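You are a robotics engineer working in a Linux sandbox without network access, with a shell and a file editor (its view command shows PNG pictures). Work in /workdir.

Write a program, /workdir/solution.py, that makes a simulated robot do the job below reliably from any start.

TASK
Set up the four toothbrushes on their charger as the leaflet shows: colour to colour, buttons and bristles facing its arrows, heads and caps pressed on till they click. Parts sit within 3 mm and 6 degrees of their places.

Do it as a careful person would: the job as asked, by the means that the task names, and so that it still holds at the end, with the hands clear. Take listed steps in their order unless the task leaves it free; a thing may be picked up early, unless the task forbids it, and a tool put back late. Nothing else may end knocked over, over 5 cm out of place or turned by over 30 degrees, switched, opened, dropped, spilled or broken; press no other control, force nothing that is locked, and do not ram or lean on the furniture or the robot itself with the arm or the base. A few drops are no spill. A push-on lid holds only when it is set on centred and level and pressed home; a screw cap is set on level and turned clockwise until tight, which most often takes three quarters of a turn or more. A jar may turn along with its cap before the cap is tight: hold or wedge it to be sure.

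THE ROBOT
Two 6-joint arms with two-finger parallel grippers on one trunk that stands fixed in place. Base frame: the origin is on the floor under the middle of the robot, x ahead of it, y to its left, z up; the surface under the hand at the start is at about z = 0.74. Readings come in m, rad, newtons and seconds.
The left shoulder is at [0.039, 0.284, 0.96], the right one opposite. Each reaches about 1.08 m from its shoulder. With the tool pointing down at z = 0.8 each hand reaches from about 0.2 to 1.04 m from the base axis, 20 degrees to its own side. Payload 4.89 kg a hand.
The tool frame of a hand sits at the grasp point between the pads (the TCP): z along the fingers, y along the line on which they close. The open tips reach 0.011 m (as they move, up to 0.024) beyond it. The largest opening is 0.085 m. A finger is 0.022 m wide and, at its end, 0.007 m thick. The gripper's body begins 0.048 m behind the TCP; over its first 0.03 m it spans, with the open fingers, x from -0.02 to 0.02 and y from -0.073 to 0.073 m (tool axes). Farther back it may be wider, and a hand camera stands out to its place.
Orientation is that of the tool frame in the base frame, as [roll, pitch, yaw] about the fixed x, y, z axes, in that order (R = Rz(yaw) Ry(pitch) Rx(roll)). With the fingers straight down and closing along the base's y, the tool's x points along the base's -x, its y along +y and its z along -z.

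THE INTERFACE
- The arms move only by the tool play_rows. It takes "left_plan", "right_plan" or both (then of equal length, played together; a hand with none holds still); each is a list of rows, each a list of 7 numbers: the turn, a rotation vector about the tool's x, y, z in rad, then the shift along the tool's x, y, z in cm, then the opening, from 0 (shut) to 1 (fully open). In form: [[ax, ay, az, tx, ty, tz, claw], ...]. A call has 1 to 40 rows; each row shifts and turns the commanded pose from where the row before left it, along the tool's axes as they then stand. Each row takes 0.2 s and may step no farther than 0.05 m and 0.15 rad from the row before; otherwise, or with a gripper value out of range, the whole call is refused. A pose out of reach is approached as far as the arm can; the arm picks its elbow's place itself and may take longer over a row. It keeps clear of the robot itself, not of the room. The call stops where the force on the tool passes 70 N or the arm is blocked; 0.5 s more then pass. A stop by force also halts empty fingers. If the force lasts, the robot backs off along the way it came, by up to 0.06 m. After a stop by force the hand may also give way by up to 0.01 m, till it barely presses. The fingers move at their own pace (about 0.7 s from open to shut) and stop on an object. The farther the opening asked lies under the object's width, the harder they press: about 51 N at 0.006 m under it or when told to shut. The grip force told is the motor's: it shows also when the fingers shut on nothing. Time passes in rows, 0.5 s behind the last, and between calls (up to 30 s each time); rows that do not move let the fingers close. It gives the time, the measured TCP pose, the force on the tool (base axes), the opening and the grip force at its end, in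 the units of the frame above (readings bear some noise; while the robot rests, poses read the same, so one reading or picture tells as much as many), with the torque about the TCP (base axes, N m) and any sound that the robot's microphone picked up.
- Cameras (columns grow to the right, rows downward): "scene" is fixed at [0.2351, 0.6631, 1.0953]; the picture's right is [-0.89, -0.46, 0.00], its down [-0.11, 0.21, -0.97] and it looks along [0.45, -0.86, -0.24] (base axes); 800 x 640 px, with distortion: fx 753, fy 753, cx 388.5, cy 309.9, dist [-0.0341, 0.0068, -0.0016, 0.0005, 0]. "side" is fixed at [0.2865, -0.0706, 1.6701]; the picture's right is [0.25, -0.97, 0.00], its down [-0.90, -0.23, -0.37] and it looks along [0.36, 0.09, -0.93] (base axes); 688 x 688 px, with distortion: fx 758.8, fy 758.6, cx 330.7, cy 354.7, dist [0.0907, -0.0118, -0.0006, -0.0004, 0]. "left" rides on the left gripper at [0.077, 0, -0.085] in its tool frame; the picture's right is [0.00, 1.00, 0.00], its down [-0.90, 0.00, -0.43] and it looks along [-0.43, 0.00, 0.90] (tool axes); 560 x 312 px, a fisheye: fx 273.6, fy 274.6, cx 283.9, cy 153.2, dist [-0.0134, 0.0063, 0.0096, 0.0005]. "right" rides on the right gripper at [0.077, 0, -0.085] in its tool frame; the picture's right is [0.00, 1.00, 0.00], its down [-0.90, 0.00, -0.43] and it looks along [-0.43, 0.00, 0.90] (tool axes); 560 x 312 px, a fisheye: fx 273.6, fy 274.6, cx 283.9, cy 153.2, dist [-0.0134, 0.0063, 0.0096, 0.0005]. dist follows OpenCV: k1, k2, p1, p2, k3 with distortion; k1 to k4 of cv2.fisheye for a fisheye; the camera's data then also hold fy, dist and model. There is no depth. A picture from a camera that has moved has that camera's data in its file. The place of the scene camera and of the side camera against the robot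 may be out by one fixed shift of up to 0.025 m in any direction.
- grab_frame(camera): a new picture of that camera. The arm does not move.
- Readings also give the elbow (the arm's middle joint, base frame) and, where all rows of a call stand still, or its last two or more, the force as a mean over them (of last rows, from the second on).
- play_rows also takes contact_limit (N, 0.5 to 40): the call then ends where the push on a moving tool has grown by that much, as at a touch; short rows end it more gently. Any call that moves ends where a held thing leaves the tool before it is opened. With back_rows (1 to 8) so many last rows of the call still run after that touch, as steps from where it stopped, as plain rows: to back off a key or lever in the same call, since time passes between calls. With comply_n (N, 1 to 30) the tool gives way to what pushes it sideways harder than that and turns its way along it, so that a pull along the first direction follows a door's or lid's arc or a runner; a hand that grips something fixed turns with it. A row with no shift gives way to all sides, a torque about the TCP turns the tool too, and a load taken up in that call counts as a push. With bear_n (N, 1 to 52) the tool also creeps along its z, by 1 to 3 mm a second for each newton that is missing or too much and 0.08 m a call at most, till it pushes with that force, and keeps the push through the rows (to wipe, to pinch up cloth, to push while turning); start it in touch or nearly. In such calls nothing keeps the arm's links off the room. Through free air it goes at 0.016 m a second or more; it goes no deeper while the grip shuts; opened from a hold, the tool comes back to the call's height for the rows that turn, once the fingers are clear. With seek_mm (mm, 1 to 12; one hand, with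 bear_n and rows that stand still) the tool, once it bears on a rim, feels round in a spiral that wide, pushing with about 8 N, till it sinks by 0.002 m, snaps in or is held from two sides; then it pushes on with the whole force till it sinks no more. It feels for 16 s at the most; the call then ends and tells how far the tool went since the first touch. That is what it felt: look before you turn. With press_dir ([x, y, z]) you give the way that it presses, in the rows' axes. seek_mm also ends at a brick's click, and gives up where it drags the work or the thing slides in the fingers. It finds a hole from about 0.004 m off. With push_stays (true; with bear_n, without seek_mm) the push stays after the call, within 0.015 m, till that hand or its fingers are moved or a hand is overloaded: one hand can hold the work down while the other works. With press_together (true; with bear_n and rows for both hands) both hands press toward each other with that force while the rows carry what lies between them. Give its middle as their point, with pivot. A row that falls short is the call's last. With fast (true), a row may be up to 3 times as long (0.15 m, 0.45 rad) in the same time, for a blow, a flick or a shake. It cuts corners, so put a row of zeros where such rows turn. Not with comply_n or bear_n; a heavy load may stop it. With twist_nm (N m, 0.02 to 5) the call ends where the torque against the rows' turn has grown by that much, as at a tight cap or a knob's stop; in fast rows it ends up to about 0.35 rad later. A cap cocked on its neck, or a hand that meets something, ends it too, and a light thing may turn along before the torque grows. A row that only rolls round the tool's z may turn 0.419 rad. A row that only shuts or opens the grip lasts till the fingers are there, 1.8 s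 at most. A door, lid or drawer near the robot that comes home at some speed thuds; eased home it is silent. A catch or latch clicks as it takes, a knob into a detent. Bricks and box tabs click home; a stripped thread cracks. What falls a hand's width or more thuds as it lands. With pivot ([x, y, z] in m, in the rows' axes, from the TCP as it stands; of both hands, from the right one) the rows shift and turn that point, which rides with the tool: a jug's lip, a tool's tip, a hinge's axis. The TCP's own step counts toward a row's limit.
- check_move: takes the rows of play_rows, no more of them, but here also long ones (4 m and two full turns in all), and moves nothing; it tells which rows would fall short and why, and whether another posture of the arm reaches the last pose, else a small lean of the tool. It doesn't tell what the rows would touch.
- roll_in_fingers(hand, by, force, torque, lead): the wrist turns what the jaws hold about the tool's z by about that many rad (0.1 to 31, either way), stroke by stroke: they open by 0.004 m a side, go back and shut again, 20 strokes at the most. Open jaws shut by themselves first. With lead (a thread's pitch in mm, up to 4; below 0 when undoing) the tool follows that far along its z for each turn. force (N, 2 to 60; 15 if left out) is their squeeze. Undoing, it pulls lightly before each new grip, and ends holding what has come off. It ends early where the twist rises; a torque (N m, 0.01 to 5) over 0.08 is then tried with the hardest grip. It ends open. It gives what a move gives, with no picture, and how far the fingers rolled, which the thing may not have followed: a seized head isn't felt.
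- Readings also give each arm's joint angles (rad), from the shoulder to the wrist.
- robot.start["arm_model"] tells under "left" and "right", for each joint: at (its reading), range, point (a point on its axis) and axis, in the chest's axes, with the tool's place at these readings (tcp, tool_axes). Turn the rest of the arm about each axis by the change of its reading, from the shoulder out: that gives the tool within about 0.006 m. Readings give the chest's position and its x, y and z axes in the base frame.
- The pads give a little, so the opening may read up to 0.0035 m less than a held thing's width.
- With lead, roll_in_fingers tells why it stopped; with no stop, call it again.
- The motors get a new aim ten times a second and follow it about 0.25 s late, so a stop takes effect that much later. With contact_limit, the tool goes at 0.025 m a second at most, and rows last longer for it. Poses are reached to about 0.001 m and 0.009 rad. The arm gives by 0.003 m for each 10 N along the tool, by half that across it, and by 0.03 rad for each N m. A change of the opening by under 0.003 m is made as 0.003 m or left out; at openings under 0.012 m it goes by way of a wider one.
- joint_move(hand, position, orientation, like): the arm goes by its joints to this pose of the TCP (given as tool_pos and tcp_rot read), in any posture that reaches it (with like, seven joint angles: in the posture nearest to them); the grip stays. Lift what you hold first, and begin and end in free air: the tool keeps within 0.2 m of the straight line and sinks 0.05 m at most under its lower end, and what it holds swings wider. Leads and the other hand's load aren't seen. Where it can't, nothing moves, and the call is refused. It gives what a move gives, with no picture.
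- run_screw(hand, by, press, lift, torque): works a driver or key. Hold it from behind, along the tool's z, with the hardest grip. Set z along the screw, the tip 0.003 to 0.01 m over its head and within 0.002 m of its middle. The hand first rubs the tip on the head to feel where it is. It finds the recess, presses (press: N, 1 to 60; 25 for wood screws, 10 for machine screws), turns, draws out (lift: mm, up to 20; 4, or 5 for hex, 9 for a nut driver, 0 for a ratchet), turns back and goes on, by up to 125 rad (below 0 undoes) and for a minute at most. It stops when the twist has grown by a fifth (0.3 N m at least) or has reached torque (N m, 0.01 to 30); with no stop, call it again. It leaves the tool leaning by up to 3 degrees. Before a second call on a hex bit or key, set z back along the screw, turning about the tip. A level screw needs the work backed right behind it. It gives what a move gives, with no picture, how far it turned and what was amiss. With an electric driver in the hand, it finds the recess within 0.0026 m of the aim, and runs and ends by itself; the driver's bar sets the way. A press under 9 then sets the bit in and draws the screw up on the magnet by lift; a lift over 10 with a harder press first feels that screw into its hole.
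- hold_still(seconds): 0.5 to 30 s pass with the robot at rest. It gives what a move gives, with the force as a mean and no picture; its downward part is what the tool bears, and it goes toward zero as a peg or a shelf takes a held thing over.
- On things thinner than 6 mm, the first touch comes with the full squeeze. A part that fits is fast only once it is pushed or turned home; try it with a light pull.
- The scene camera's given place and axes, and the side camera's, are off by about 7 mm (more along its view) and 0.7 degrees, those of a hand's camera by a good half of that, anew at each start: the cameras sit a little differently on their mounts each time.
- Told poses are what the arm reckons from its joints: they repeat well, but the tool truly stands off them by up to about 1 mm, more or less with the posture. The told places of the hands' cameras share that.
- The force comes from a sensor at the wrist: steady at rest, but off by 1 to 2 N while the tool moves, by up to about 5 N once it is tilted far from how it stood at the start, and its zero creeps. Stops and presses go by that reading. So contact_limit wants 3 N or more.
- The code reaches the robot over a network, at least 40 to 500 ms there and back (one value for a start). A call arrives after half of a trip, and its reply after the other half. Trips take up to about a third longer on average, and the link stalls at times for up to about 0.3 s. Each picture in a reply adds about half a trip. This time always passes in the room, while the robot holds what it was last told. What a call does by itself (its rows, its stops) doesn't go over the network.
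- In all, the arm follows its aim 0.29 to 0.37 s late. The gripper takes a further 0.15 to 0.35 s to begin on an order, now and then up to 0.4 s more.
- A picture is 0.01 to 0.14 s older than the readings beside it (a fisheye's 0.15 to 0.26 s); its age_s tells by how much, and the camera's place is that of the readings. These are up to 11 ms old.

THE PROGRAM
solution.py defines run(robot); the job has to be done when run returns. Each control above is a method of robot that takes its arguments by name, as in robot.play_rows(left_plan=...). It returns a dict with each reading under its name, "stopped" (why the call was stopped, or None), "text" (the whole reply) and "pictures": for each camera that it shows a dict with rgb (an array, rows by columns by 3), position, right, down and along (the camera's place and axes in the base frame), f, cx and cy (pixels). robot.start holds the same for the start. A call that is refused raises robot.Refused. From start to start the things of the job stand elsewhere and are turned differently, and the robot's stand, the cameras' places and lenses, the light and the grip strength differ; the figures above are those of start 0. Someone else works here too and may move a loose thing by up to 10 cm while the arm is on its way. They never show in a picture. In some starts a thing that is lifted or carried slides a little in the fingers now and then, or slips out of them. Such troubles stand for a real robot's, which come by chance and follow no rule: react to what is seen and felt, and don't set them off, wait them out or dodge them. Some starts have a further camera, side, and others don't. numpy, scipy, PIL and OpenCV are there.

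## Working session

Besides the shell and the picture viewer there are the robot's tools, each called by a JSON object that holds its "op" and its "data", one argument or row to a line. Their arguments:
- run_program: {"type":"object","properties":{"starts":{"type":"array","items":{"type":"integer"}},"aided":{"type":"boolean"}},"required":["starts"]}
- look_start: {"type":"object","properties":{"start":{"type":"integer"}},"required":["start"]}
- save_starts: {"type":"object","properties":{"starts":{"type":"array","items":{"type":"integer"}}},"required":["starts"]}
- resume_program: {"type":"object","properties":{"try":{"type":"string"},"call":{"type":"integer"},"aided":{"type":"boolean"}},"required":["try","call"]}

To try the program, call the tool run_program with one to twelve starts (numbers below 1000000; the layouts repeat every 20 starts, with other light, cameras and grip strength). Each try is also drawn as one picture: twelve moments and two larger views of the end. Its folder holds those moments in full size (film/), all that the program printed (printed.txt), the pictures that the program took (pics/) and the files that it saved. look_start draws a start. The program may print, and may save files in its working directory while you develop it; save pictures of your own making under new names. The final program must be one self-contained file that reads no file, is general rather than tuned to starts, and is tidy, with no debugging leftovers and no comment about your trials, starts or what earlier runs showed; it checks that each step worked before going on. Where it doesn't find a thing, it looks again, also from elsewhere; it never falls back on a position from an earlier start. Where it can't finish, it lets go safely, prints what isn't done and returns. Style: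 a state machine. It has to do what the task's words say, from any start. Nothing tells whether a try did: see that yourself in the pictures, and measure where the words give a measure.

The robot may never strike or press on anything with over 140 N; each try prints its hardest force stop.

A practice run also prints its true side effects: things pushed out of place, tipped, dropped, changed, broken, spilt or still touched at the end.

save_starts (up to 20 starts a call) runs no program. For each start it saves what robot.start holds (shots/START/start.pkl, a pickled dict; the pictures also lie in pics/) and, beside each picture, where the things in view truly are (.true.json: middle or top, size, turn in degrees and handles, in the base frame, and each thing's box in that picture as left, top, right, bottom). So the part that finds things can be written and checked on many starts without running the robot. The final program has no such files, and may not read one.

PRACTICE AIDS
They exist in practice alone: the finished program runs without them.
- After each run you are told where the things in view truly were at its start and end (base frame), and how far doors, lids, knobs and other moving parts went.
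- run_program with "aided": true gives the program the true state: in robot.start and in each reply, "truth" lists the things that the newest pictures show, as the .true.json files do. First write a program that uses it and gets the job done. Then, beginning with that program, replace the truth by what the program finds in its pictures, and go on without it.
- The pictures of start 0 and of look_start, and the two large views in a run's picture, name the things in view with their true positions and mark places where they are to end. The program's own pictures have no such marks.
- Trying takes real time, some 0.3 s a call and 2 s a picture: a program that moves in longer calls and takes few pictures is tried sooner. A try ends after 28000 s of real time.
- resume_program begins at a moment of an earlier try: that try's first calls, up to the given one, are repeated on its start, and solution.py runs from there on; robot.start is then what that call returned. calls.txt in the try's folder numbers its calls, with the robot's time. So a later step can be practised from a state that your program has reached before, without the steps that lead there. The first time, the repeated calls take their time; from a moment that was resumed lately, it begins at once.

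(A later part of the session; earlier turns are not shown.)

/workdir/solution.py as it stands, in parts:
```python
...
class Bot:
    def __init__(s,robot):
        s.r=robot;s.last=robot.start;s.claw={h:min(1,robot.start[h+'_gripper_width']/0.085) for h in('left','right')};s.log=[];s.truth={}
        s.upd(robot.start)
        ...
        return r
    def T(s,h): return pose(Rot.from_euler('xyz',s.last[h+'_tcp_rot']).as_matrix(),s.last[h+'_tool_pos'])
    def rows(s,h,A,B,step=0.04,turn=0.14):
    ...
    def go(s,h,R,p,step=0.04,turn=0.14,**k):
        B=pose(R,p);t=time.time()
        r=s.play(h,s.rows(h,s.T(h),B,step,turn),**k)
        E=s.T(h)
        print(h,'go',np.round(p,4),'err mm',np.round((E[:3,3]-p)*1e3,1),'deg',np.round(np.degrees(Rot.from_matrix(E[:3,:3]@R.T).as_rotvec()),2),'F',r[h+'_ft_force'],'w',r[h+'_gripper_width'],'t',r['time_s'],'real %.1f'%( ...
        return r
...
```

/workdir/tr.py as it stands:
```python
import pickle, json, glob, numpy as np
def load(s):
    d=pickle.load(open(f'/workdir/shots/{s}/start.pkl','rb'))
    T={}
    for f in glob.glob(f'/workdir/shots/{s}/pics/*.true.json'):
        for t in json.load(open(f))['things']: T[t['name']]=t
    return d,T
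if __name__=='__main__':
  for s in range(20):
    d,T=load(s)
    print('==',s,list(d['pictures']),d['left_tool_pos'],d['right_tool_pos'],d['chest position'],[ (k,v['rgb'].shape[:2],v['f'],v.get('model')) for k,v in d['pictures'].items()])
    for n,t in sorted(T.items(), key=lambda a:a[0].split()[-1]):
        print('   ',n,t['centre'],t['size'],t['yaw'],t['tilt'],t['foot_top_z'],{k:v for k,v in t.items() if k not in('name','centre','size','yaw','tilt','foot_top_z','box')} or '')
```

View /workdir/pics/a.png

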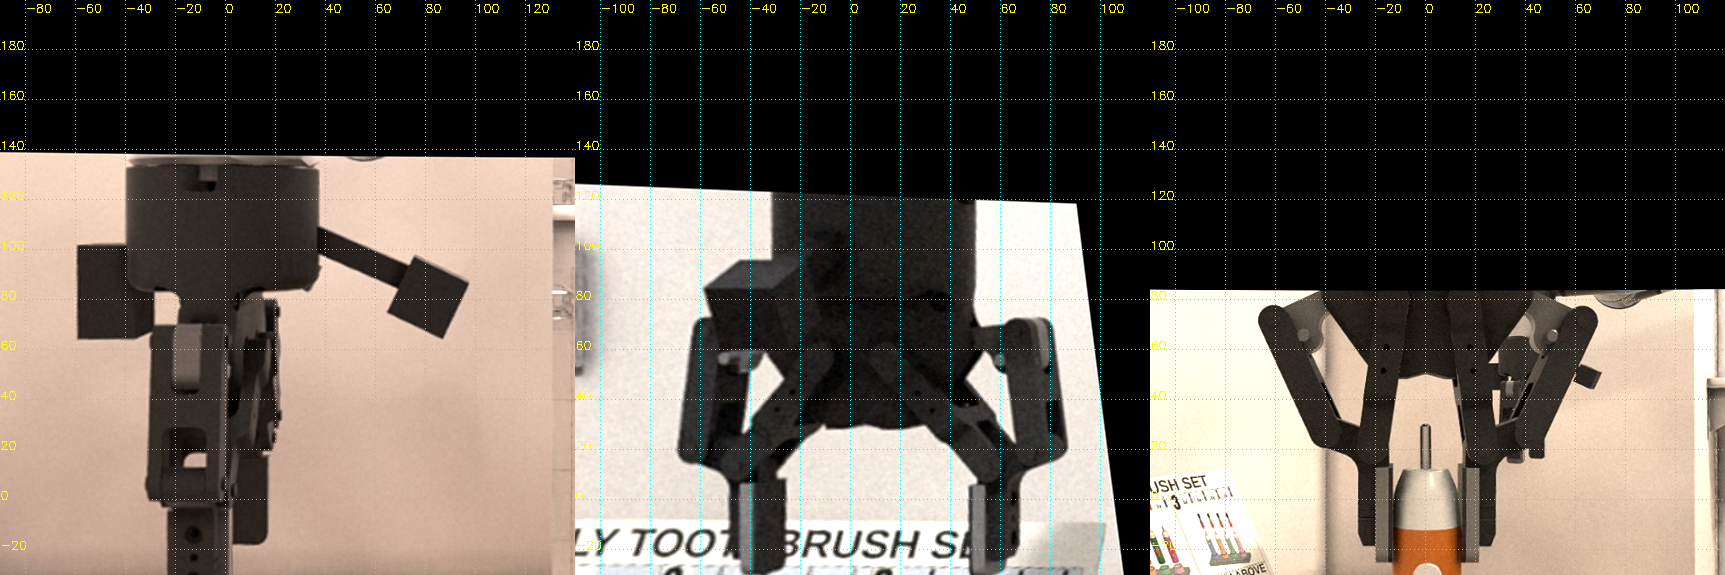

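```bash
mkdir -p /workdir/src; cd /workdir/src; cat > a_geometry.py <<'E'
"""Set up four electric toothbrushes on their charger.

The hand cameras survey the table and are calibrated on the charger, which is
then set down flat with its arrows toward the robot. Handles, heads and caps
follow in the leaflet's order. A part that is not upright is first stood up on
a free spot. One hand carries a part while the other watches it line up with
its seat. The class Job at the end is the state machine that runs all this.

Lengths are in metres, angles in radians, and poses are 4 x 4 matrices.
"""
import itertools

import cv2
import numpy as np
from scipy import ndimage
from scipy.spatial.transform import Rotation

MM = 1e-3
DEG = np.pi / 180
X, Y, Z = np.eye(3)
COLOURS = ("blue", "orange", "green", "pink")


class Setback(Exception):
    """A step did not work out; the state machine decides how to go on."""


# ------------------------------------------------------------------ geometry

def norm(v):
    return np.linalg.norm(v, axis=-1)


def unit(v):
    return v / np.maximum(norm(v), 1e-12)[..., None]


def dot(a, b):
    return np.sum(a * b, axis=-1)


def wrap(angle):
    return (angle + np.pi) % (2 * np.pi) - np.pi


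def rot(vector):
    return Rotation.from_rotvec(vector).as_matrix()


def rotvec(matrix):
    return Rotation.from_matrix(matrix).as_rotvec()


def heading(angle):
    """The level unit vector(s) at this angle from the x axis."""
    angle = np.asarray(angle, float)
    return np.stack([np.cos(angle), np.sin(angle), np.zeros_like(angle)], -1)


def angle_between(a, b):
    return np.arctan2(norm(np.cross(a, b)), dot(a, b))


def angle_about(axis, a, b):
    """The turn about the axis that takes direction a toward direction b."""
    return np.arctan2(dot(np.cross(a, b), axis), dot(a, b) - dot(a, axis) * dot(b, axis))


def pose(rotation=np.eye(3), origin=(0, 0, 0)):
    rotation, origin = np.asarray(rotation), np.asarray(origin)
    out = np.zeros(np.broadcast_shapes(rotation.shape[:-2], origin.shape[:-1]) + (4, 4))
    out[..., :3, :3], out[..., :3, 3], out[..., 3, 3] = rotation, origin, 1
    return out


def shift(vector):
    return pose(origin=vector)


def spin(angle):
    return pose(rot(np.multiply.outer(angle, Z)))


def frame(z, x, origin):
    """The pose with this z axis whose x axis is nearest to the given one."""
    z = unit(np.asarray(z, float))
    y = unit(np.cross(z, x))
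    return pose(np.stack([np.cross(y, z), y, np.broadcast_to(z, y.shape)], -1), origin)


def inv(t):
    return np.linalg.inv(t)


def carry(t, points):
    """Points (n, 3) given in the frame(s) t, in the frame that t is given in."""
    return points @ np.swapaxes(t[..., :3, :3], -1, -2) + t[..., None, :3, 3]


def local(t, points):
    return (points - t[..., None, :3, 3]) @ t[..., :3, :3]


def along(t, height):
    """The point at this height on the z axis of the frame(s) t."""
    return t[..., :3, 3] + height * t[..., :3, 2]


def between(a, b, share):
    """Poses on the straight way from a to b."""
    turn = rotvec(a[:3, :3].T @ b[:3, :3])
    return pose(a[:3, :3] @ rot(np.multiply.outer(share, turn)),
                a[:3, 3] + np.multiply.outer(share, b[:3, 3] - a[:3, 3]))


def gap(a, b):
    """Distance and angle between poses."""
    trace = np.sum(a[..., :3, :3] * b[..., :3, :3], axis=(-1, -2))
    return norm(a[..., :3, 3] - b[..., :3, 3]), np.arccos(np.clip((trace - 1) / 2, -1, 1))


def box_distance(points, low, high):
    out = np.maximum(low - points, points - high)
    return norm(np.maximum(out, 0)) + np.minimum(out.max(-1), 0)


def lattice(*axes):
    return np.stack(np.meshgrid(*axes, indexing="ij"), -1).reshape(-1, len(axes)).astype(float)


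def circle(radius, height, count):
    return radius * heading(np.arange(count) * 2 * np.pi / count) + height * Z


# ---------------------------------------------------------------- the things

class Shape:
    """A part as a solid of revolution: z runs up from its foot, x is its front.

    The profile lists (height, radius) in mm; up to `coloured` it has the
    part's colour. The outline is the profile that clearances are kept from.
    """

    def __init__(self, name, profile, coloured, outline=None):
        self.name = name
        self.profile = np.array(profile) * MM
        self.outline = np.array(outline or profile) * MM
        self.coloured = coloured * MM
        self.length = self.outline[-1, 0]
        self.radius = self.outline[:, 1].max()
        heights = np.arange(0.002, self.length, 0.006)
        radii = np.minimum(self.radius_at(heights), np.minimum(heights, self.length - heights))
        rims = np.vstack([circle(r, h, 10) for h, r in self.outline[[0, -1]] if r > 0.004])
        self.balls = np.vstack([np.c_[np.outer(heights, Z), radii], np.c_[rims, np.zeros(len(rims))]])

    def radius_at(self, height):
        return np.interp(height, *self.outline.T)


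HANDLE = Shape("handle", [(0, 14), (98, 14), (111, 12.6), (122, 8.6), (122.01, 2.1), (140, 2.1)], 98)
HEAD = Shape("head", [(0, 7.5), (18, 7.5), (36, 3.6), (48, 3.2)], 48,
             outline=[(0, 7.5), (18, 7.5), (36, 3.6), (49, 3.2), (50, 6.5), (70, 6.5)])
CAP = Shape("cap", [(0, 12), (32, 12)], 32)
CUP = Shape("cup", [(0, 20), (22, 20)], 22)

# The charger's frame lies under the middle of its row of cups; x follows the arrows.
CUP_PLACES = np.array([-90, -30, 30, 90]) * MM
PLATE = np.array([[-36.5, -125, 0], [48.5, 125, 16]]) * MM
DECK = PLATE[1, 2]
RIM = DECK + CUP.length
BOARD = np.array([[-155, -330, 0], [155, 330, 10]]) * MM
PEG_HEIGHT = 0.012
LEAFLET_WIDTH, LEAFLET_HEIGHT, LEAFLET_LEAN = 0.42, 0.265, 28 * DEG


class Part:
    def __init__(self, shape, colour):
        self.shape, self.colour = shape, colour
        self.name = f"{colour} {shape.name}"
        self.balls = shape.balls
        self.pose = None
        self.seated = False


class Charger:
    name = "charger"

    def __init__(self):
        self.pose = None
        self.order = COLOURS
        cups = [np.c_[circle(0.0145, RIM - 0.005, 10) + y * Y, np.full(10, 0.006)] for y in CUP_PLACES]
        plate = lattice(np.linspace(*PLATE[:, 0], 5), np.linspace(*PLATE[:, 1], 13), [DECK / 2])
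        self.balls = np.vstack(cups + [np.c_[plate * [0.9, 0.96, 1], np.full(len(plate), DECK / 2)]])

    def socket(self, colour):
        """Where the handle of this colour belongs."""
        return self.pose @ shift([0, CUP_PLACES[self.order.index(colour)], DECK])

E
cat > b_motion.py <<'E'

# ------------------------------------------------------------------ the arms

FULL_OPEN = 0.085


def fingertip(width):
    """How far the fingertips reach beyond the TCP at this opening."""
    return 0.0245 - 0.057 + np.sqrt(0.057 ** 2 - (width / 2 - 0.0057) ** 2)


def hand_boxes(width):
    """The hand as boxes (low and high corner, tool frame), and the room each wants."""
    inner, tip = width / 2, fingertip(width)
    finger = [([-0.011, inner, tip - 0.038], [0.011, inner + 0.007, tip], 0),
              ([-0.008, inner, tip - 0.038], [0.008, inner + 0.014, tip - 0.006], 0),
              ([-0.02, inner, -0.048], [0.02, min(inner + 0.038, 0.075), tip - 0.034], 0.002)]
    mirrored = [([a[0], -b[1], a[2]], [b[0], -a[1], b[2]], room) for a, b, room in finger]
    body = [([-0.02, -0.073, -0.09], [0.02, 0.073, -0.046], 0.003),
            ([-0.04, -0.04, -0.16], [0.04, 0.04, -0.085], 0.004),
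            ([0.03, -0.014, -0.12], [0.1, 0.014, -0.072], 0.006),
            ([-0.062, -0.025, -0.118], [-0.03, 0.025, -0.072], 0.006)]
    return tuple(np.array(column) for column in zip(*finger, *mirrored, *body))


def hand_points(width):
    """Balls (x, y, z, radius) on the corners, edges and faces of the hand's boxes."""
    low, high, room = hand_boxes(width)
    share = lattice(*[[0, 0.5, 1]] * 3)
    points = low[:, None] + share * (high - low)[:, None]
    return np.c_[points.reshape(-1, 3), np.repeat(room, len(share))]


HAND_BALLS = np.array([[0, 0.035, 0, 0.032], [0, -0.035, 0, 0.032], [0, 0, 0, 0.03],
                       [0, 0.042, -0.03, 0.038], [0, -0.042, -0.03, 0.038],
                       [0, 0.042, -0.07, 0.038], [0, -0.042, -0.07, 0.038],
                       [0, 0, -0.11, 0.05], [0.082, 0, -0.09, 0.024], [-0.045, 0, -0.095, 0.035]])


def placed(t, balls):
    """Balls (x, y, z, radius) carried by the pose(s) t."""
    centres = carry(t, balls[:, :3])
    return np.concatenate([centres, np.broadcast_to(balls[:, 3:], centres.shape[:-1] + (1,))], -1)


def downward(place, turn=0.0, lean=0.0):
    """A tool pose with the fingers down; unturned, its camera is on the robot's side."""
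    return pose(rot(turn * Z) @ rot(-lean * Y) @ np.diag([-1.0, 1, -1]), place)


class Linkage:
    """Closed-form kinematics of one arm in its elbow-up posture.

    The six angles are: heading of the arm's plane, lean of the upper arm, bend
    of the elbow, and the tool's pitch in that plane, swing out of it, and roll.
    """

    def __init__(self, model, chest):
        point = np.array(model["point"]) + chest
        across = np.array(model["axis"][1])
        self.base = point[0]
        self.side = np.sign(self.base[1])
        self.upper = norm(np.cross(point[3] - point[0], across))
        self.fore = norm(np.cross(point[4] - point[3], across))
        self.offset = (point[6] - point[0]) @ across
        self.wrist = norm(point[6] - point[5])
        self.hand = norm(np.array(model["tcp"]) + chest - point[6])

    def angles(self, t):
        """The angles for the tool pose(s) t, and whether the arm can take them."""
        z = t[..., :3, 2]
        centre = t[..., :3, 3] - self.hand * z - self.base
        reach = np.maximum(norm(centre[..., :2]), 0.15)
        plane = np.arctan2(centre[..., 1], centre[..., 0]) - np.arcsin(self.offset / reach)
        out, across = heading(plane), heading(plane + np.pi / 2)
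        link = unit(np.cross(z, across))
        end = centre - self.wrist * link
        span = np.hypot(dot(end, out), end[..., 2])
        bend = np.arccos(np.clip((span ** 2 - self.upper ** 2 - self.fore ** 2)
                                 / (2 * self.upper * self.fore), -1, 1))
        lean = (np.arctan2(dot(end, out), end[..., 2])
                - np.arctan2(self.fore * np.sin(bend), self.upper + self.fore * np.cos(bend)))
        pitch = np.arctan2(-link[..., 2], dot(link, out))
        swing = np.arcsin(np.clip(dot(z, across), -1, 1))
        roll = angle_about(z, -link, t[..., :3, 0])
        fold = lean + bend - pitch
        able = ((bend > 0.3) & (bend < 2.55) & (lean > -0.9) & (reach > 0.2) & (abs(plane) < 1.5)
                & (abs(swing) < 1.1) & (abs(roll) < 2.95) & (fold > -0.2) & (fold < 3.9))
        return np.stack([plane, lean, bend, pitch, swing, roll], -1), able

    def chain(self, q):
        """Elbow, end of the forearm, the plane's normal, the wrist link and the tool pose."""
        plane, lean, bend, pitch, swing, roll = (q[..., i, None] for i in range(6))
        out, across = heading(plane[..., 0]), heading(plane[..., 0] + np.pi / 2)
        elbow = self.base + self.upper * (np.sin(lean) * out + np.cos(lean) * Z)
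        end = elbow + self.fore * (np.sin(lean + bend) * out + np.cos(lean + bend) * Z)
        link = np.cos(pitch) * out - np.sin(pitch) * Z
        z = np.sin(swing) * across + np.cos(swing) * np.cross(across, link)
        x = -np.cos(roll) * link - np.sin(roll) * np.cross(z, link)
        origin = end + self.offset * across + self.wrist * link + self.hand * z
        return elbow, end, across, link, frame(z, x, origin)

    def tool(self, q):
        return self.chain(q)[-1]

    def balls(self, q):
        """The arm's links, without the hand, as balls."""
        elbow, end, across, link, tool = self.chain(q)
        inward = self.offset * across
        centre = along(tool, -self.hand)
        links = [(self.base + inward, elbow + inward, 0.062, 7),
                 (elbow + 1.1 * inward, elbow, 0.07, 3),
                 (elbow, end, 0.048, 9),
                 (end, end + inward, 0.052, 3),
                 (end + inward - 0.02 * link, centre, 0.05, 3),
                 (along(tool, -self.hand - 0.02), along(tool, -0.16), 0.048, 3)]
        centres = [a + s * (b - a) for a, b, _, n in links for s in np.linspace(0, 1, n)]
        radii = [r for _, _, r, n in links for _ in range(n)]
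        centres = np.stack(centres, -2)
        return np.concatenate([centres, np.broadcast_to(radii, centres.shape[:-1])[..., None]], -1)


class Arm:
    """One arm with its gripper and camera. `aim` mirrors the robot's commanded pose."""

    def __init__(self, robot, name):
        self.robot, self.name = robot, name
        self.linkage = Linkage(robot.start["arm_model"][name], np.array(robot.start["chest position"]))
        self.side = self.linkage.side
        self.rest = downward([0.33, 0.3 * self.side, 1.1])
        self.mount_error = np.eye(4)
        self.held = None
        self.in_hand = None
        self.read(robot.start)
        self.aim = self.tool
        self.opening = min(self.width, FULL_OPEN)

    def read(self, reply):
        rotation = Rotation.from_euler("xyz", reply[self.name + "_tcp_rot"]).as_matrix()
        self.tool = pose(rotation, reply[self.name + "_tool_pos"])
        self.width = reply[self.name + "_gripper_width"]
        self.force = np.array(reply[self.name + "_ft_force"])
        self.heard = str(reply.get("heard", ""))
        if self.held:
            self.held.pose = self.tool @ self.in_hand

    def play(self, poses, **options):
        """Go through the poses, one a row. Returns why the robot stopped, if it did."""
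        for first in range(0, len(poses), 40):
            chunk = np.array([self.aim, *poses[first:first + 40]])
            steps = inv(chunk[:-1]) @ chunk[1:]
            rows = np.c_[rotvec(steps[:, :3, :3]), 100 * steps[:, :3, 3],
                         np.full(len(steps), self.opening / FULL_OPEN)]
            try:
                reply = self.robot.play_rows(**{self.name + "_plan": rows.round(7).tolist()}, **options)
            except self.robot.Refused as refusal:
                raise Setback(f"a move was refused: {refusal}") from refusal
            self.read(reply)
            stopped = reply["stopped"] or ("out of reach" if "out of reach" in reply["text"] else None)
            self.aim = self.tool if stopped else chunk[-1]
            if stopped:
                return stopped
        return None

    def follow(self, legs, step=0.045):
        """Move through free air along finely sampled legs, easing in and out of each."""
        poses = []
        for leg in legs:
            distance, angle = gap(leg[:-1], leg[1:])
            effort = np.r_[0, np.cumsum(np.maximum(distance / step, angle / 0.135) + 1e-9)]
            speeds = np.r_[0.3, 0.7, np.ones(max(int(np.ceil(effort[-1] - 1.8)), 0)), 0.6, 0.2]
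            if effort[-1] < 0.5:
                speeds = np.ones(2)
            marks = np.interp(np.cumsum(speeds) / speeds.sum() * effort[-1], effort, np.arange(len(leg)))
            for mark in marks:
                i = min(int(mark), len(leg) - 2)
                poses.append(between(leg[i], leg[i + 1], mark - i))
        stopped = self.play(poses + poses[-1:])
        if stopped:
            raise Setback(f"the {self.name} arm stopped on its way: {stopped}")
        self.aim = between(self.aim, self.tool, 1.0 if gap(self.aim, self.tool)[0] > 0.003 else 0.25)

    def glide(self, goal, step=0.045):
        self.follow([between(self.aim, goal, np.linspace(0, 1, 5))], step)

    def feel(self, goal, limit, step=0.003):
        """Move straight toward the goal; True if a push of `limit` newtons ended the move."""
        distance, angle = gap(self.aim, goal)
        count = int(np.ceil(max(distance / step, angle / 0.05, 1)))
        stopped = self.play(between(self.aim, goal, np.arange(1, count + 1) / count), contact_limit=limit)
        if stopped and "force" not in stopped:
            raise Setback(f"the {self.name} arm stopped on its way: {stopped}")
        return bool(stopped)

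    def grip(self, opening):
        if abs(opening - self.opening) > 1e-4:
            self.opening = opening
            self.play([self.aim] * 2)

    def look(self):
        picture = self.robot.grab_frame(camera=self.name)["pictures"][self.name]
        return View(picture, self, self.tool, self.width)


# ------------------------------------------------------- clearances and ways

class World:
    """Where everything is believed to be, and how to move among it."""

    def __init__(self, arms):
        self.arms = arms
        self.table = 0.74
        self.board = None
        self.leaflet = None
        self.walls = (-0.53, 0.53)
        self.pegs = []
        self.charger = Charger()
        self.parts = {(shape, colour): Part(shape, colour)
                      for shape in (HANDLE, HEAD, CAP) for colour in COLOURS}
        self.random = np.random.default_rng(0)

    def other(self, arm):
        return self.arms[self.arms[0] is arm]

    def off_board(self, points):
        """How far points (n, 3) lie beside the board; negative over it."""
        if self.board is None:
            return np.ones(len(points))
        return box_distance(local(self.board, points)[..., :2], *BOARD[:, :2])

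    def ground(self, point):
        return self.table + BOARD[1, 2] * (self.off_board(point[None])[0] < 0)

    def obstacles(self, ignore=()):
        things = [self.charger, *self.parts.values()]
        balls = [placed(t.pose, t.balls) for t in things if t.pose is not None and t not in ignore]
        pegs = [np.r_[peg + height * Z, 0.002] for peg in self.pegs for height in (0.004, PEG_HEIGHT - 0.002)]
        return np.vstack(balls + pegs + [np.empty((0, 4))])

    def room_distance(self, points):
        """Distance of points from the table, board, leaflet, walls and the robot's trunk."""
        x, y, z = np.moveaxis(points, -1, 0)
        terms = [z - self.table, y - self.walls[0], self.walls[1] - y, np.maximum(x - 0.17, z - 1.03)]
        if self.board is not None:
            terms.append(box_distance(local(self.board, points), *BOARD))
        if self.leaflet is not None:
            x, y, z = np.moveaxis(local(self.leaflet, points), -1, 0)
            face = z * np.sin(LEAFLET_LEAN) - x * np.cos(LEAFLET_LEAN)
            terms += [np.maximum(face, np.maximum(abs(y) - LEAFLET_WIDTH / 2, z - LEAFLET_HEIGHT) - 0.01),
                      0.17 - x]
        return np.min(terms, axis=0)

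    def clearance(self, arm, q, width, load=None, ignore=()):
        """The least room round the arm at each row of angles; the load is balls in the tool frame."""
        tool, links = arm.linkage.tool(q), arm.linkage.balls(q)
        other = self.other(arm)
        beside = np.vstack([other.linkage.balls(other.linkage.angles(other.aim)[0]),
                            placed(other.aim, HAND_BALLS)]) + [0, 0, 0, 0.015]
        balls = np.vstack([self.obstacles((arm.held, *ignore)), beside])
        low, high, room = hand_boxes(width)
        centres = local(tool, balls[:, :3])
        rows, near = np.nonzero(norm(centres + 0.07 * Z) - balls[:, 3] < 0.16)
        least = np.full(len(q), 0.04)
        np.minimum.at(least, rows,
                      (box_distance(centres[rows, near, None], low, high) - room).min(-1) - balls[near, 3])
        outer = [placed(tool, hand_points(width)), links[:, -12:]]
        pairs = [(links, beside), (links[:, -12:], balls[balls[:, 3] > 0])]
        if load is not None:
            outer.append(placed(tool, load))
            pairs.append((outer[-1], balls))
        for own, others in pairs:
            a, b = own[..., :3], others[:, :3]
            squares = dot(a, a)[..., None] + dot(b, b) - 2 * a @ b.T
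            apart = np.sqrt(np.maximum(squares, 0)) - own[..., 3:] - others[:, 3]
            least = np.minimum(least, apart.min((1, 2)))
        outer = np.concatenate(outer, 1)
        return np.minimum(least, (self.room_distance(outer[..., :3]) - outer[..., 3]).min(1))

    def room_at(self, arm, tools, width, load=None, ignore=()):
        """Clearance at each tool pose; -1 where the arm cannot take it."""
        q, able = arm.linkage.angles(tools)
        room = np.full(len(tools), -1.0)
        index = np.flatnonzero(able)
        for first in range(0, len(index), 100):
            some = index[first:first + 100]
            room[some] = self.clearance(arm, q[some], width, load, ignore)
        return room

    def way(self, arm, goal):
        """Legs of tool poses that lead clear of everything to the goal, or None."""
        load = placed(arm.in_hand, arm.held.balls) if arm.held else None
        ends = np.array([arm.aim, goal])
        (start, finish), able = arm.linkage.angles(ends)
        if not able[1]:
            return None
        tight = self.clearance(arm, np.array([start, finish]), arm.width, load)

        def leg(a, b):
            count = 3 + int(np.max(abs(b - a) * [80, 80, 60, 40, 40, 15]))
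            q = a + np.linspace(0, 1, count)[:, None] * (b - a)
            tools = arm.linkage.tool(q)
            away = norm(tools[:, None, :3, 3] - ends[:, :3, 3])
            wanted = np.minimum((tight - 0.002 + 0.04 * away).min(1), 0.015)
            for rows in (slice(count // 8, None, 5), slice(None)):
                if np.any(self.clearance(arm, q[rows], arm.width, load) < wanted[rows]):
                    return None
            return tools

        def raised(tool, height, aside=0.0):
            tool = shift(max(height - tool[2, 3], 0) * Z + aside) @ tool
            inward = unit((arm.linkage.base - tool[:3, 3]) * [1, 1, 0])
            q, able = arm.linkage.angles(shift(np.outer(np.arange(0, 0.3, 0.02), inward)) @ tool)
            return q[np.argmax(able)] if able.any() else None

        def detours():
            yield []
            lowest = ends[:, 2, 3].min()
            for height in lowest + np.array([0.03, 0.07, 0.12, 0.17, 0.23, 0.3]):
                first, last = raised(arm.aim, height), raised(goal, height)
                yield from ([last], [first], [first, last])
            for _ in range(60):
                height = lowest + self.random.uniform(0, 0.3)
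                yield [raised(end, height, self.random.normal(0, 0.06, 3) * [1, 1, 0]) for end in ends]

        for stops in detours():
            if any(q is None for q in stops):
                continue
            stops = [start, *(q for q in stops if min(norm(q - start), norm(q - finish)) > 1e-3), finish]
            legs = list(itertools.takewhile(lambda tools: tools is not None, map(leg, stops, stops[1:])))
            if len(legs) == len(stops) - 1:
                return legs
        return None

    def travel(self, arm, goal):
        """Take the arm to the goal, sending the other one home if it is in the way."""
        if max(gap(arm.aim, goal)) < 0.004:
            return
        legs = self.way(arm, goal)
        other = self.other(arm)
        if legs is None and goal is not arm.rest and not other.held:
            self.travel(other, other.rest)
            legs = self.way(arm, goal)
        if legs is None:
            raise Setback(f"no clear way for the {arm.name} arm")
        arm.follow(legs, 0.035 if arm.held else 0.045)

E
cat > c_view.py <<'E'

# ------------------------------------------------------------------ pictures

CAMERA = frame([-0.43, 0, 0.903], Y, [0.077, 0, -0.085])


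def aimed(target, distance, azimuth, slant, roll=0.0):
    """Tool pose(s) whose camera looks at the target from this side, `slant` off the vertical."""
    slant, roll = np.asarray(slant)[..., None], np.asarray(roll)
    sight = -np.sin(slant) * heading(azimuth) - np.cos(slant) * Z
    camera = frame(sight, heading(azimuth - np.pi / 2), target - np.asarray(distance)[..., None] * sight)
    return camera @ spin(roll) @ pose(rot(-4 * DEG * X)) @ inv(CAMERA)


class View:
    """One picture of a hand's fisheye camera."""

    def __init__(self, picture, arm, tool, width):
        self.picture, self.arm, self.tool, self.width = picture, arm, tool, width
E
cat > ../collect.py <<'E'

import pickle, time
def run(robot):
    truth={};log=[]
    def upd(r):
        for t in r.get('truth') or []: truth[t['name']]=t
        return r
    upd(robot.start)
    arms=[Arm(robot,'left'),Arm(robot,'right')];w=World(arms)
    def snap(a,tag):
        r=upd(robot.grab_frame(camera=a.name))
        log.append(dict(arm=a.name,tag=tag,pic=r['pictures'][a.name],tool=a.tool,width=a.width,truth=dict(truth)))
    def best(a,tools):
        room=w.room_at(a,tools,a.width);ok=np.flatnonzero(room>0.015)
        return tools[ok[0]] if len(ok) else None
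    t0=time.time()
    try:
        for a in arms: w.travel(a,a.rest)
        for a in arms:
            for x,y,z,t,l in ((.33,.3,1.1,0,0),(.55,.28,1.05,15,0),(.74,.26,1.03,-10,8),(.72,.05,1.03,0,8),(.55,.07,1.05,0,0),(.38,.07,1.05,0,-15)):
                w.travel(a,downward([x,y*a.side,z],t*a.side*DEG,l*DEG));snap(a,'survey')
            w.travel(a,a.rest)
        def P(n,dz):
            t=truth[n];return frame(Z,heading((t['yaw']-90)*DEG),np.array(t['centre'])-dz*Z)
        w.charger.pose=P('family charger',0.019)@shift([-0.006,0,0])
        for (s,c),p in w.parts.items():
            p.pose=P(c+(' toothbrush handle' if s is HANDLE else ' brush '+s.name),s.length/2)
        if 'toothbrush board' in truth: w.board=P('toothbrush board',0.011)
        print(truth.get('toothbrush leaflet'))
        w.leaflet=shift([w.parts[HANDLE,'blue'].pose[0,3]+0.175,w.parts[HANDLE,'blue'].pose[1,3]-0.2,0.74])
        y=w.parts[HANDLE,'blue'].pose[1,3]-0.2;w.walls=(min(-0.53,y-0.55),max(0.53,y+0.55))
        for a in arms:
            C=along(w.charger.pose,0.03);f=w.charger.pose[:3,0];az=np.arctan2(f[1],f[0])
            if f[0]>0: az+=np.pi
            for daz,sl,ro in ((0,45,0),(0,10,0),(90,20,0),(180,15,0),(180,45,180)):
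                L=lattice([0.2,0.24,0.28,0.32],[1,0.7],[0,20,-20,40,-40])
                T=best(a,aimed(C,L[:,0],az+(daz+L[:,2])*DEG,sl*L[:,1]*DEG,ro*DEG))
                if T is None: print('none',daz,sl);continue
                w.travel(a,T);snap(a,'calib')
            for s in ((HANDLE,CAP) if a.side>0 else (HEAD,CAP)):
                for c in COLOURS:
                    p=w.parts[s,c];C=along(p.pose,s.length*0.55)
                    if s is CAP and (C[1]>-0.05)!=(a.side>0): continue
                    for daz in (-40,40):
                        L=lattice([0.17,0.19,0.22,0.25,0.3],[40,25],[0,20,-20])
                        T=best(a,aimed(C,L[:,0],np.pi+(daz+L[:,2])*DEG,L[:,1]*DEG))
                        if T is None: print('none',p.name);continue
                        w.travel(a,T);snap(a,p.name)
            w.travel(a,a.rest)
    finally:
        pickle.dump(log,open('log.pkl','wb'));print('real',time.time()-t0,'cpu',time.process_time())
E
cd ..; cat src/a_geometry.py src/b_motion.py src/c_view.py collect.py > solution.py
python3 -c "
from solution import *
from tr import load
for s in (0,3):
  d,T=load(s)
  class R: start=d
  for n in('left','right'):
    a=Arm(R,n);L=a.linkage;q,ok=L.angles(a.tool);print(L.upper,L.fore,L.offset,L.wrist,L.hand,q.round(3),ok,d[n+'_joint angles'],gap(L.tool(q),a.tool),L.angles(a.rest))
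print(aimed(np.array([.5,0,.75]),0.2,np.pi,25*DEG).round(3))
"
```

```text
0.4249977009237133 0.3919492981021606 -0.13393728000000002 0.1415034628551542 0.14200003521126314 [-1.500e-01 -0.000e+00  2.083e+00 -0.000e+00 -1.000e-03 -1.480e-01] True [0.15, 0.005, 0.0, 1.803, 1.806, 1.571, 0.15] (np.float64(2.498001805406602e-16), np.float64(0.0)) (array([ 0.05298823, -0.67935435,  2.37508094, -0.        ,  0.        ,
        0.05298823]), np.True_)
0.4249853968689899 0.39202615302975546 0.13404526999999997 0.14136339695975053 0.14210007037295946 [ 0.066  0.036  2.065  0.    -0.     0.067] True [0.066, 0.035, 0.0, 1.789, 1.824, 1.571, 0.066] (np.float64(1.2412670766236366e-16), np.float64(0.0)) (array([-0.05188187, -0.67878772,  2.37459674, -0.        ,  0.        ,
       -0.05188187]), np.True_)
0.42502433630358666 0.3920064451597953 -0.13402001999999996 0.14143634610664962 0.14200000000000013 [-0.192  0.089  2.091  0.     0.    -0.192] True [0.192, 0.068, 0.0, 1.826, 1.895, 1.571, 0.19] (np.float64(1.1102230246251565e-16), np.float64(0.0)) (array([ 0.05220466, -0.6797134 ,  2.37471431, -0.        ,  0.        ,
        0.05220466]), np.True_)
0.42495419742807927 0.39204897324885934 0.13405081000000002 0.14139635780316268 0.1420999999999999 [-1.880e-01  2.680e-01  1.935e+00 -0.000e+00 -1.000e-03 -1.870e-01] True [-0.188, 0.243, 0.0, 1.679, 1.92, 1.571, -0.188] (np.float64(1.5700924586837752e-16), np.float64(0.0)) (array([-0.05308043, -0.6802957 ,  2.37448588, -0.        ,  0.        ,
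       -0.05308043]), np.True_)
[[-0.998  0.     0.062  0.498]
 [ 0.     1.    -0.     0.   ]
 [-0.062 -0.    -0.998  0.851]
 [ 0.     0.     0.     1.   ]]
```

```bash
cd /workdir; python3 - <<'E'
s=open('src/b_motion.py').read()
s=s.replace('''norm(point[6] - point[5])''','''abs((point[6] - point[5]) @ model["axis"][5])''').replace('''norm(np.array(model["tcp"]) + chest - point[6])''','''abs((model["tcp"] + chest - point[5]) @ model["axis"][6])''')
open('src/b_motion.py','w').write(s)
E
cat src/a_geometry.py src/b_motion.py src/c_view.py collect.py > solution.py
cat > fake.py <<'E'
"""A kinematic stand-in for the robot, to catch plain errors offline."""
import numpy as np
from scipy.spatial.transform import Rotation as Rot
from tr import load
class Fake:
    class Refused(Exception): pass
    def __init__(s,n):
        d,T=load(n);s.start=dict(d,truth=list(T.values()));s.n=0;s.rows=0
        s.P={h:[Rot.from_euler('xyz',d[h+'_tcp_rot']).as_matrix(),np.array(d[h+'_tool_pos'])] for h in('left','right')};s.st=dict(s.start)
    def play_rows(s,**k):
        s.n+=1
        for h in s.P:
            for r in k.get(h+'_plan',[]):
                r=np.array(r);assert np.linalg.norm(r[:3])<=0.15 and np.linalg.norm(r[3:6])<=5,r
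                R,p=s.P[h];s.P[h]=[R@Rot.from_rotvec(r[:3]).as_matrix(),p+R@r[3:6]/100];s.rows+=1
                s.st[h+'_gripper_width']=r[6]*0.085
            s.st[h+'_tcp_rot']=Rot.from_matrix(s.P[h][0]).as_euler('xyz');s.st[h+'_tool_pos']=s.P[h][1]
        return dict(s.st)
    def grab_frame(s,camera): return s.start
E
python3 -c "
from solution import *
from fake import Fake
for s in range(0,20,3):
  f=Fake(s);run(f);print(s,f.n,f.rows)
a=Arm(f,'left');print(a.linkage.angles(a.tool),f.start['left_joint angles'])
"
```

```text
None
none 180 45
real 1.1821913719177246 cpu 1.749836599
0 49 695
None
real 1.1983964443206787 cpu 2.951411084
3 50 749
{'name': 'toothbrush leaflet', 'centre': [0.927, 0.014, 0.873], 'size': [0.42, 0.193, 0.265], 'yaw': -90.0, 'tilt': 0, 'foot_top_z': [0.74, 1.005], 'box': [-7, 171, 232, 361]}
real 1.120460033416748 cpu 4.075602501
6 50 725
{'name': 'toothbrush leaflet', 'centre': [0.921, -0.004, 0.873], 'size': [0.42, 0.193, 0.265], 'yaw': -88.0, 'tilt': 0, 'foot_top_z': [0.74, 1.005], 'box': [-23, 160, 208, 348]}
real 1.052269697189331 cpu 5.130712064
9 50 671
None
none 180 45
real 1.1668400764465332 cpu 6.299278516
12 49 689
{'name': 'toothbrush leaflet', 'centre': [0.969, -0.08, 0.873], 'size': [0.42, 0.193, 0.265], 'yaw': -91.0, 'tilt': 0, 'foot_top_z': [0.74, 1.005], 'box': [77, 231, 271, 394]}
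real 0.8220615386962891 cpu 7.124404658
15 50 727
None
real 0.9201822280883789 cpu 8.046124127
18 50 768
(array([-7.11554871e-02,  1.51834685e-01,  1.67315315e+00, -4.24853252e-05,
       -5.91128814e-04, -7.17481532e-02]), np.True_) [0.072, 0.152, 0.0, 1.674, 1.826, 1.571, 0.072]
```

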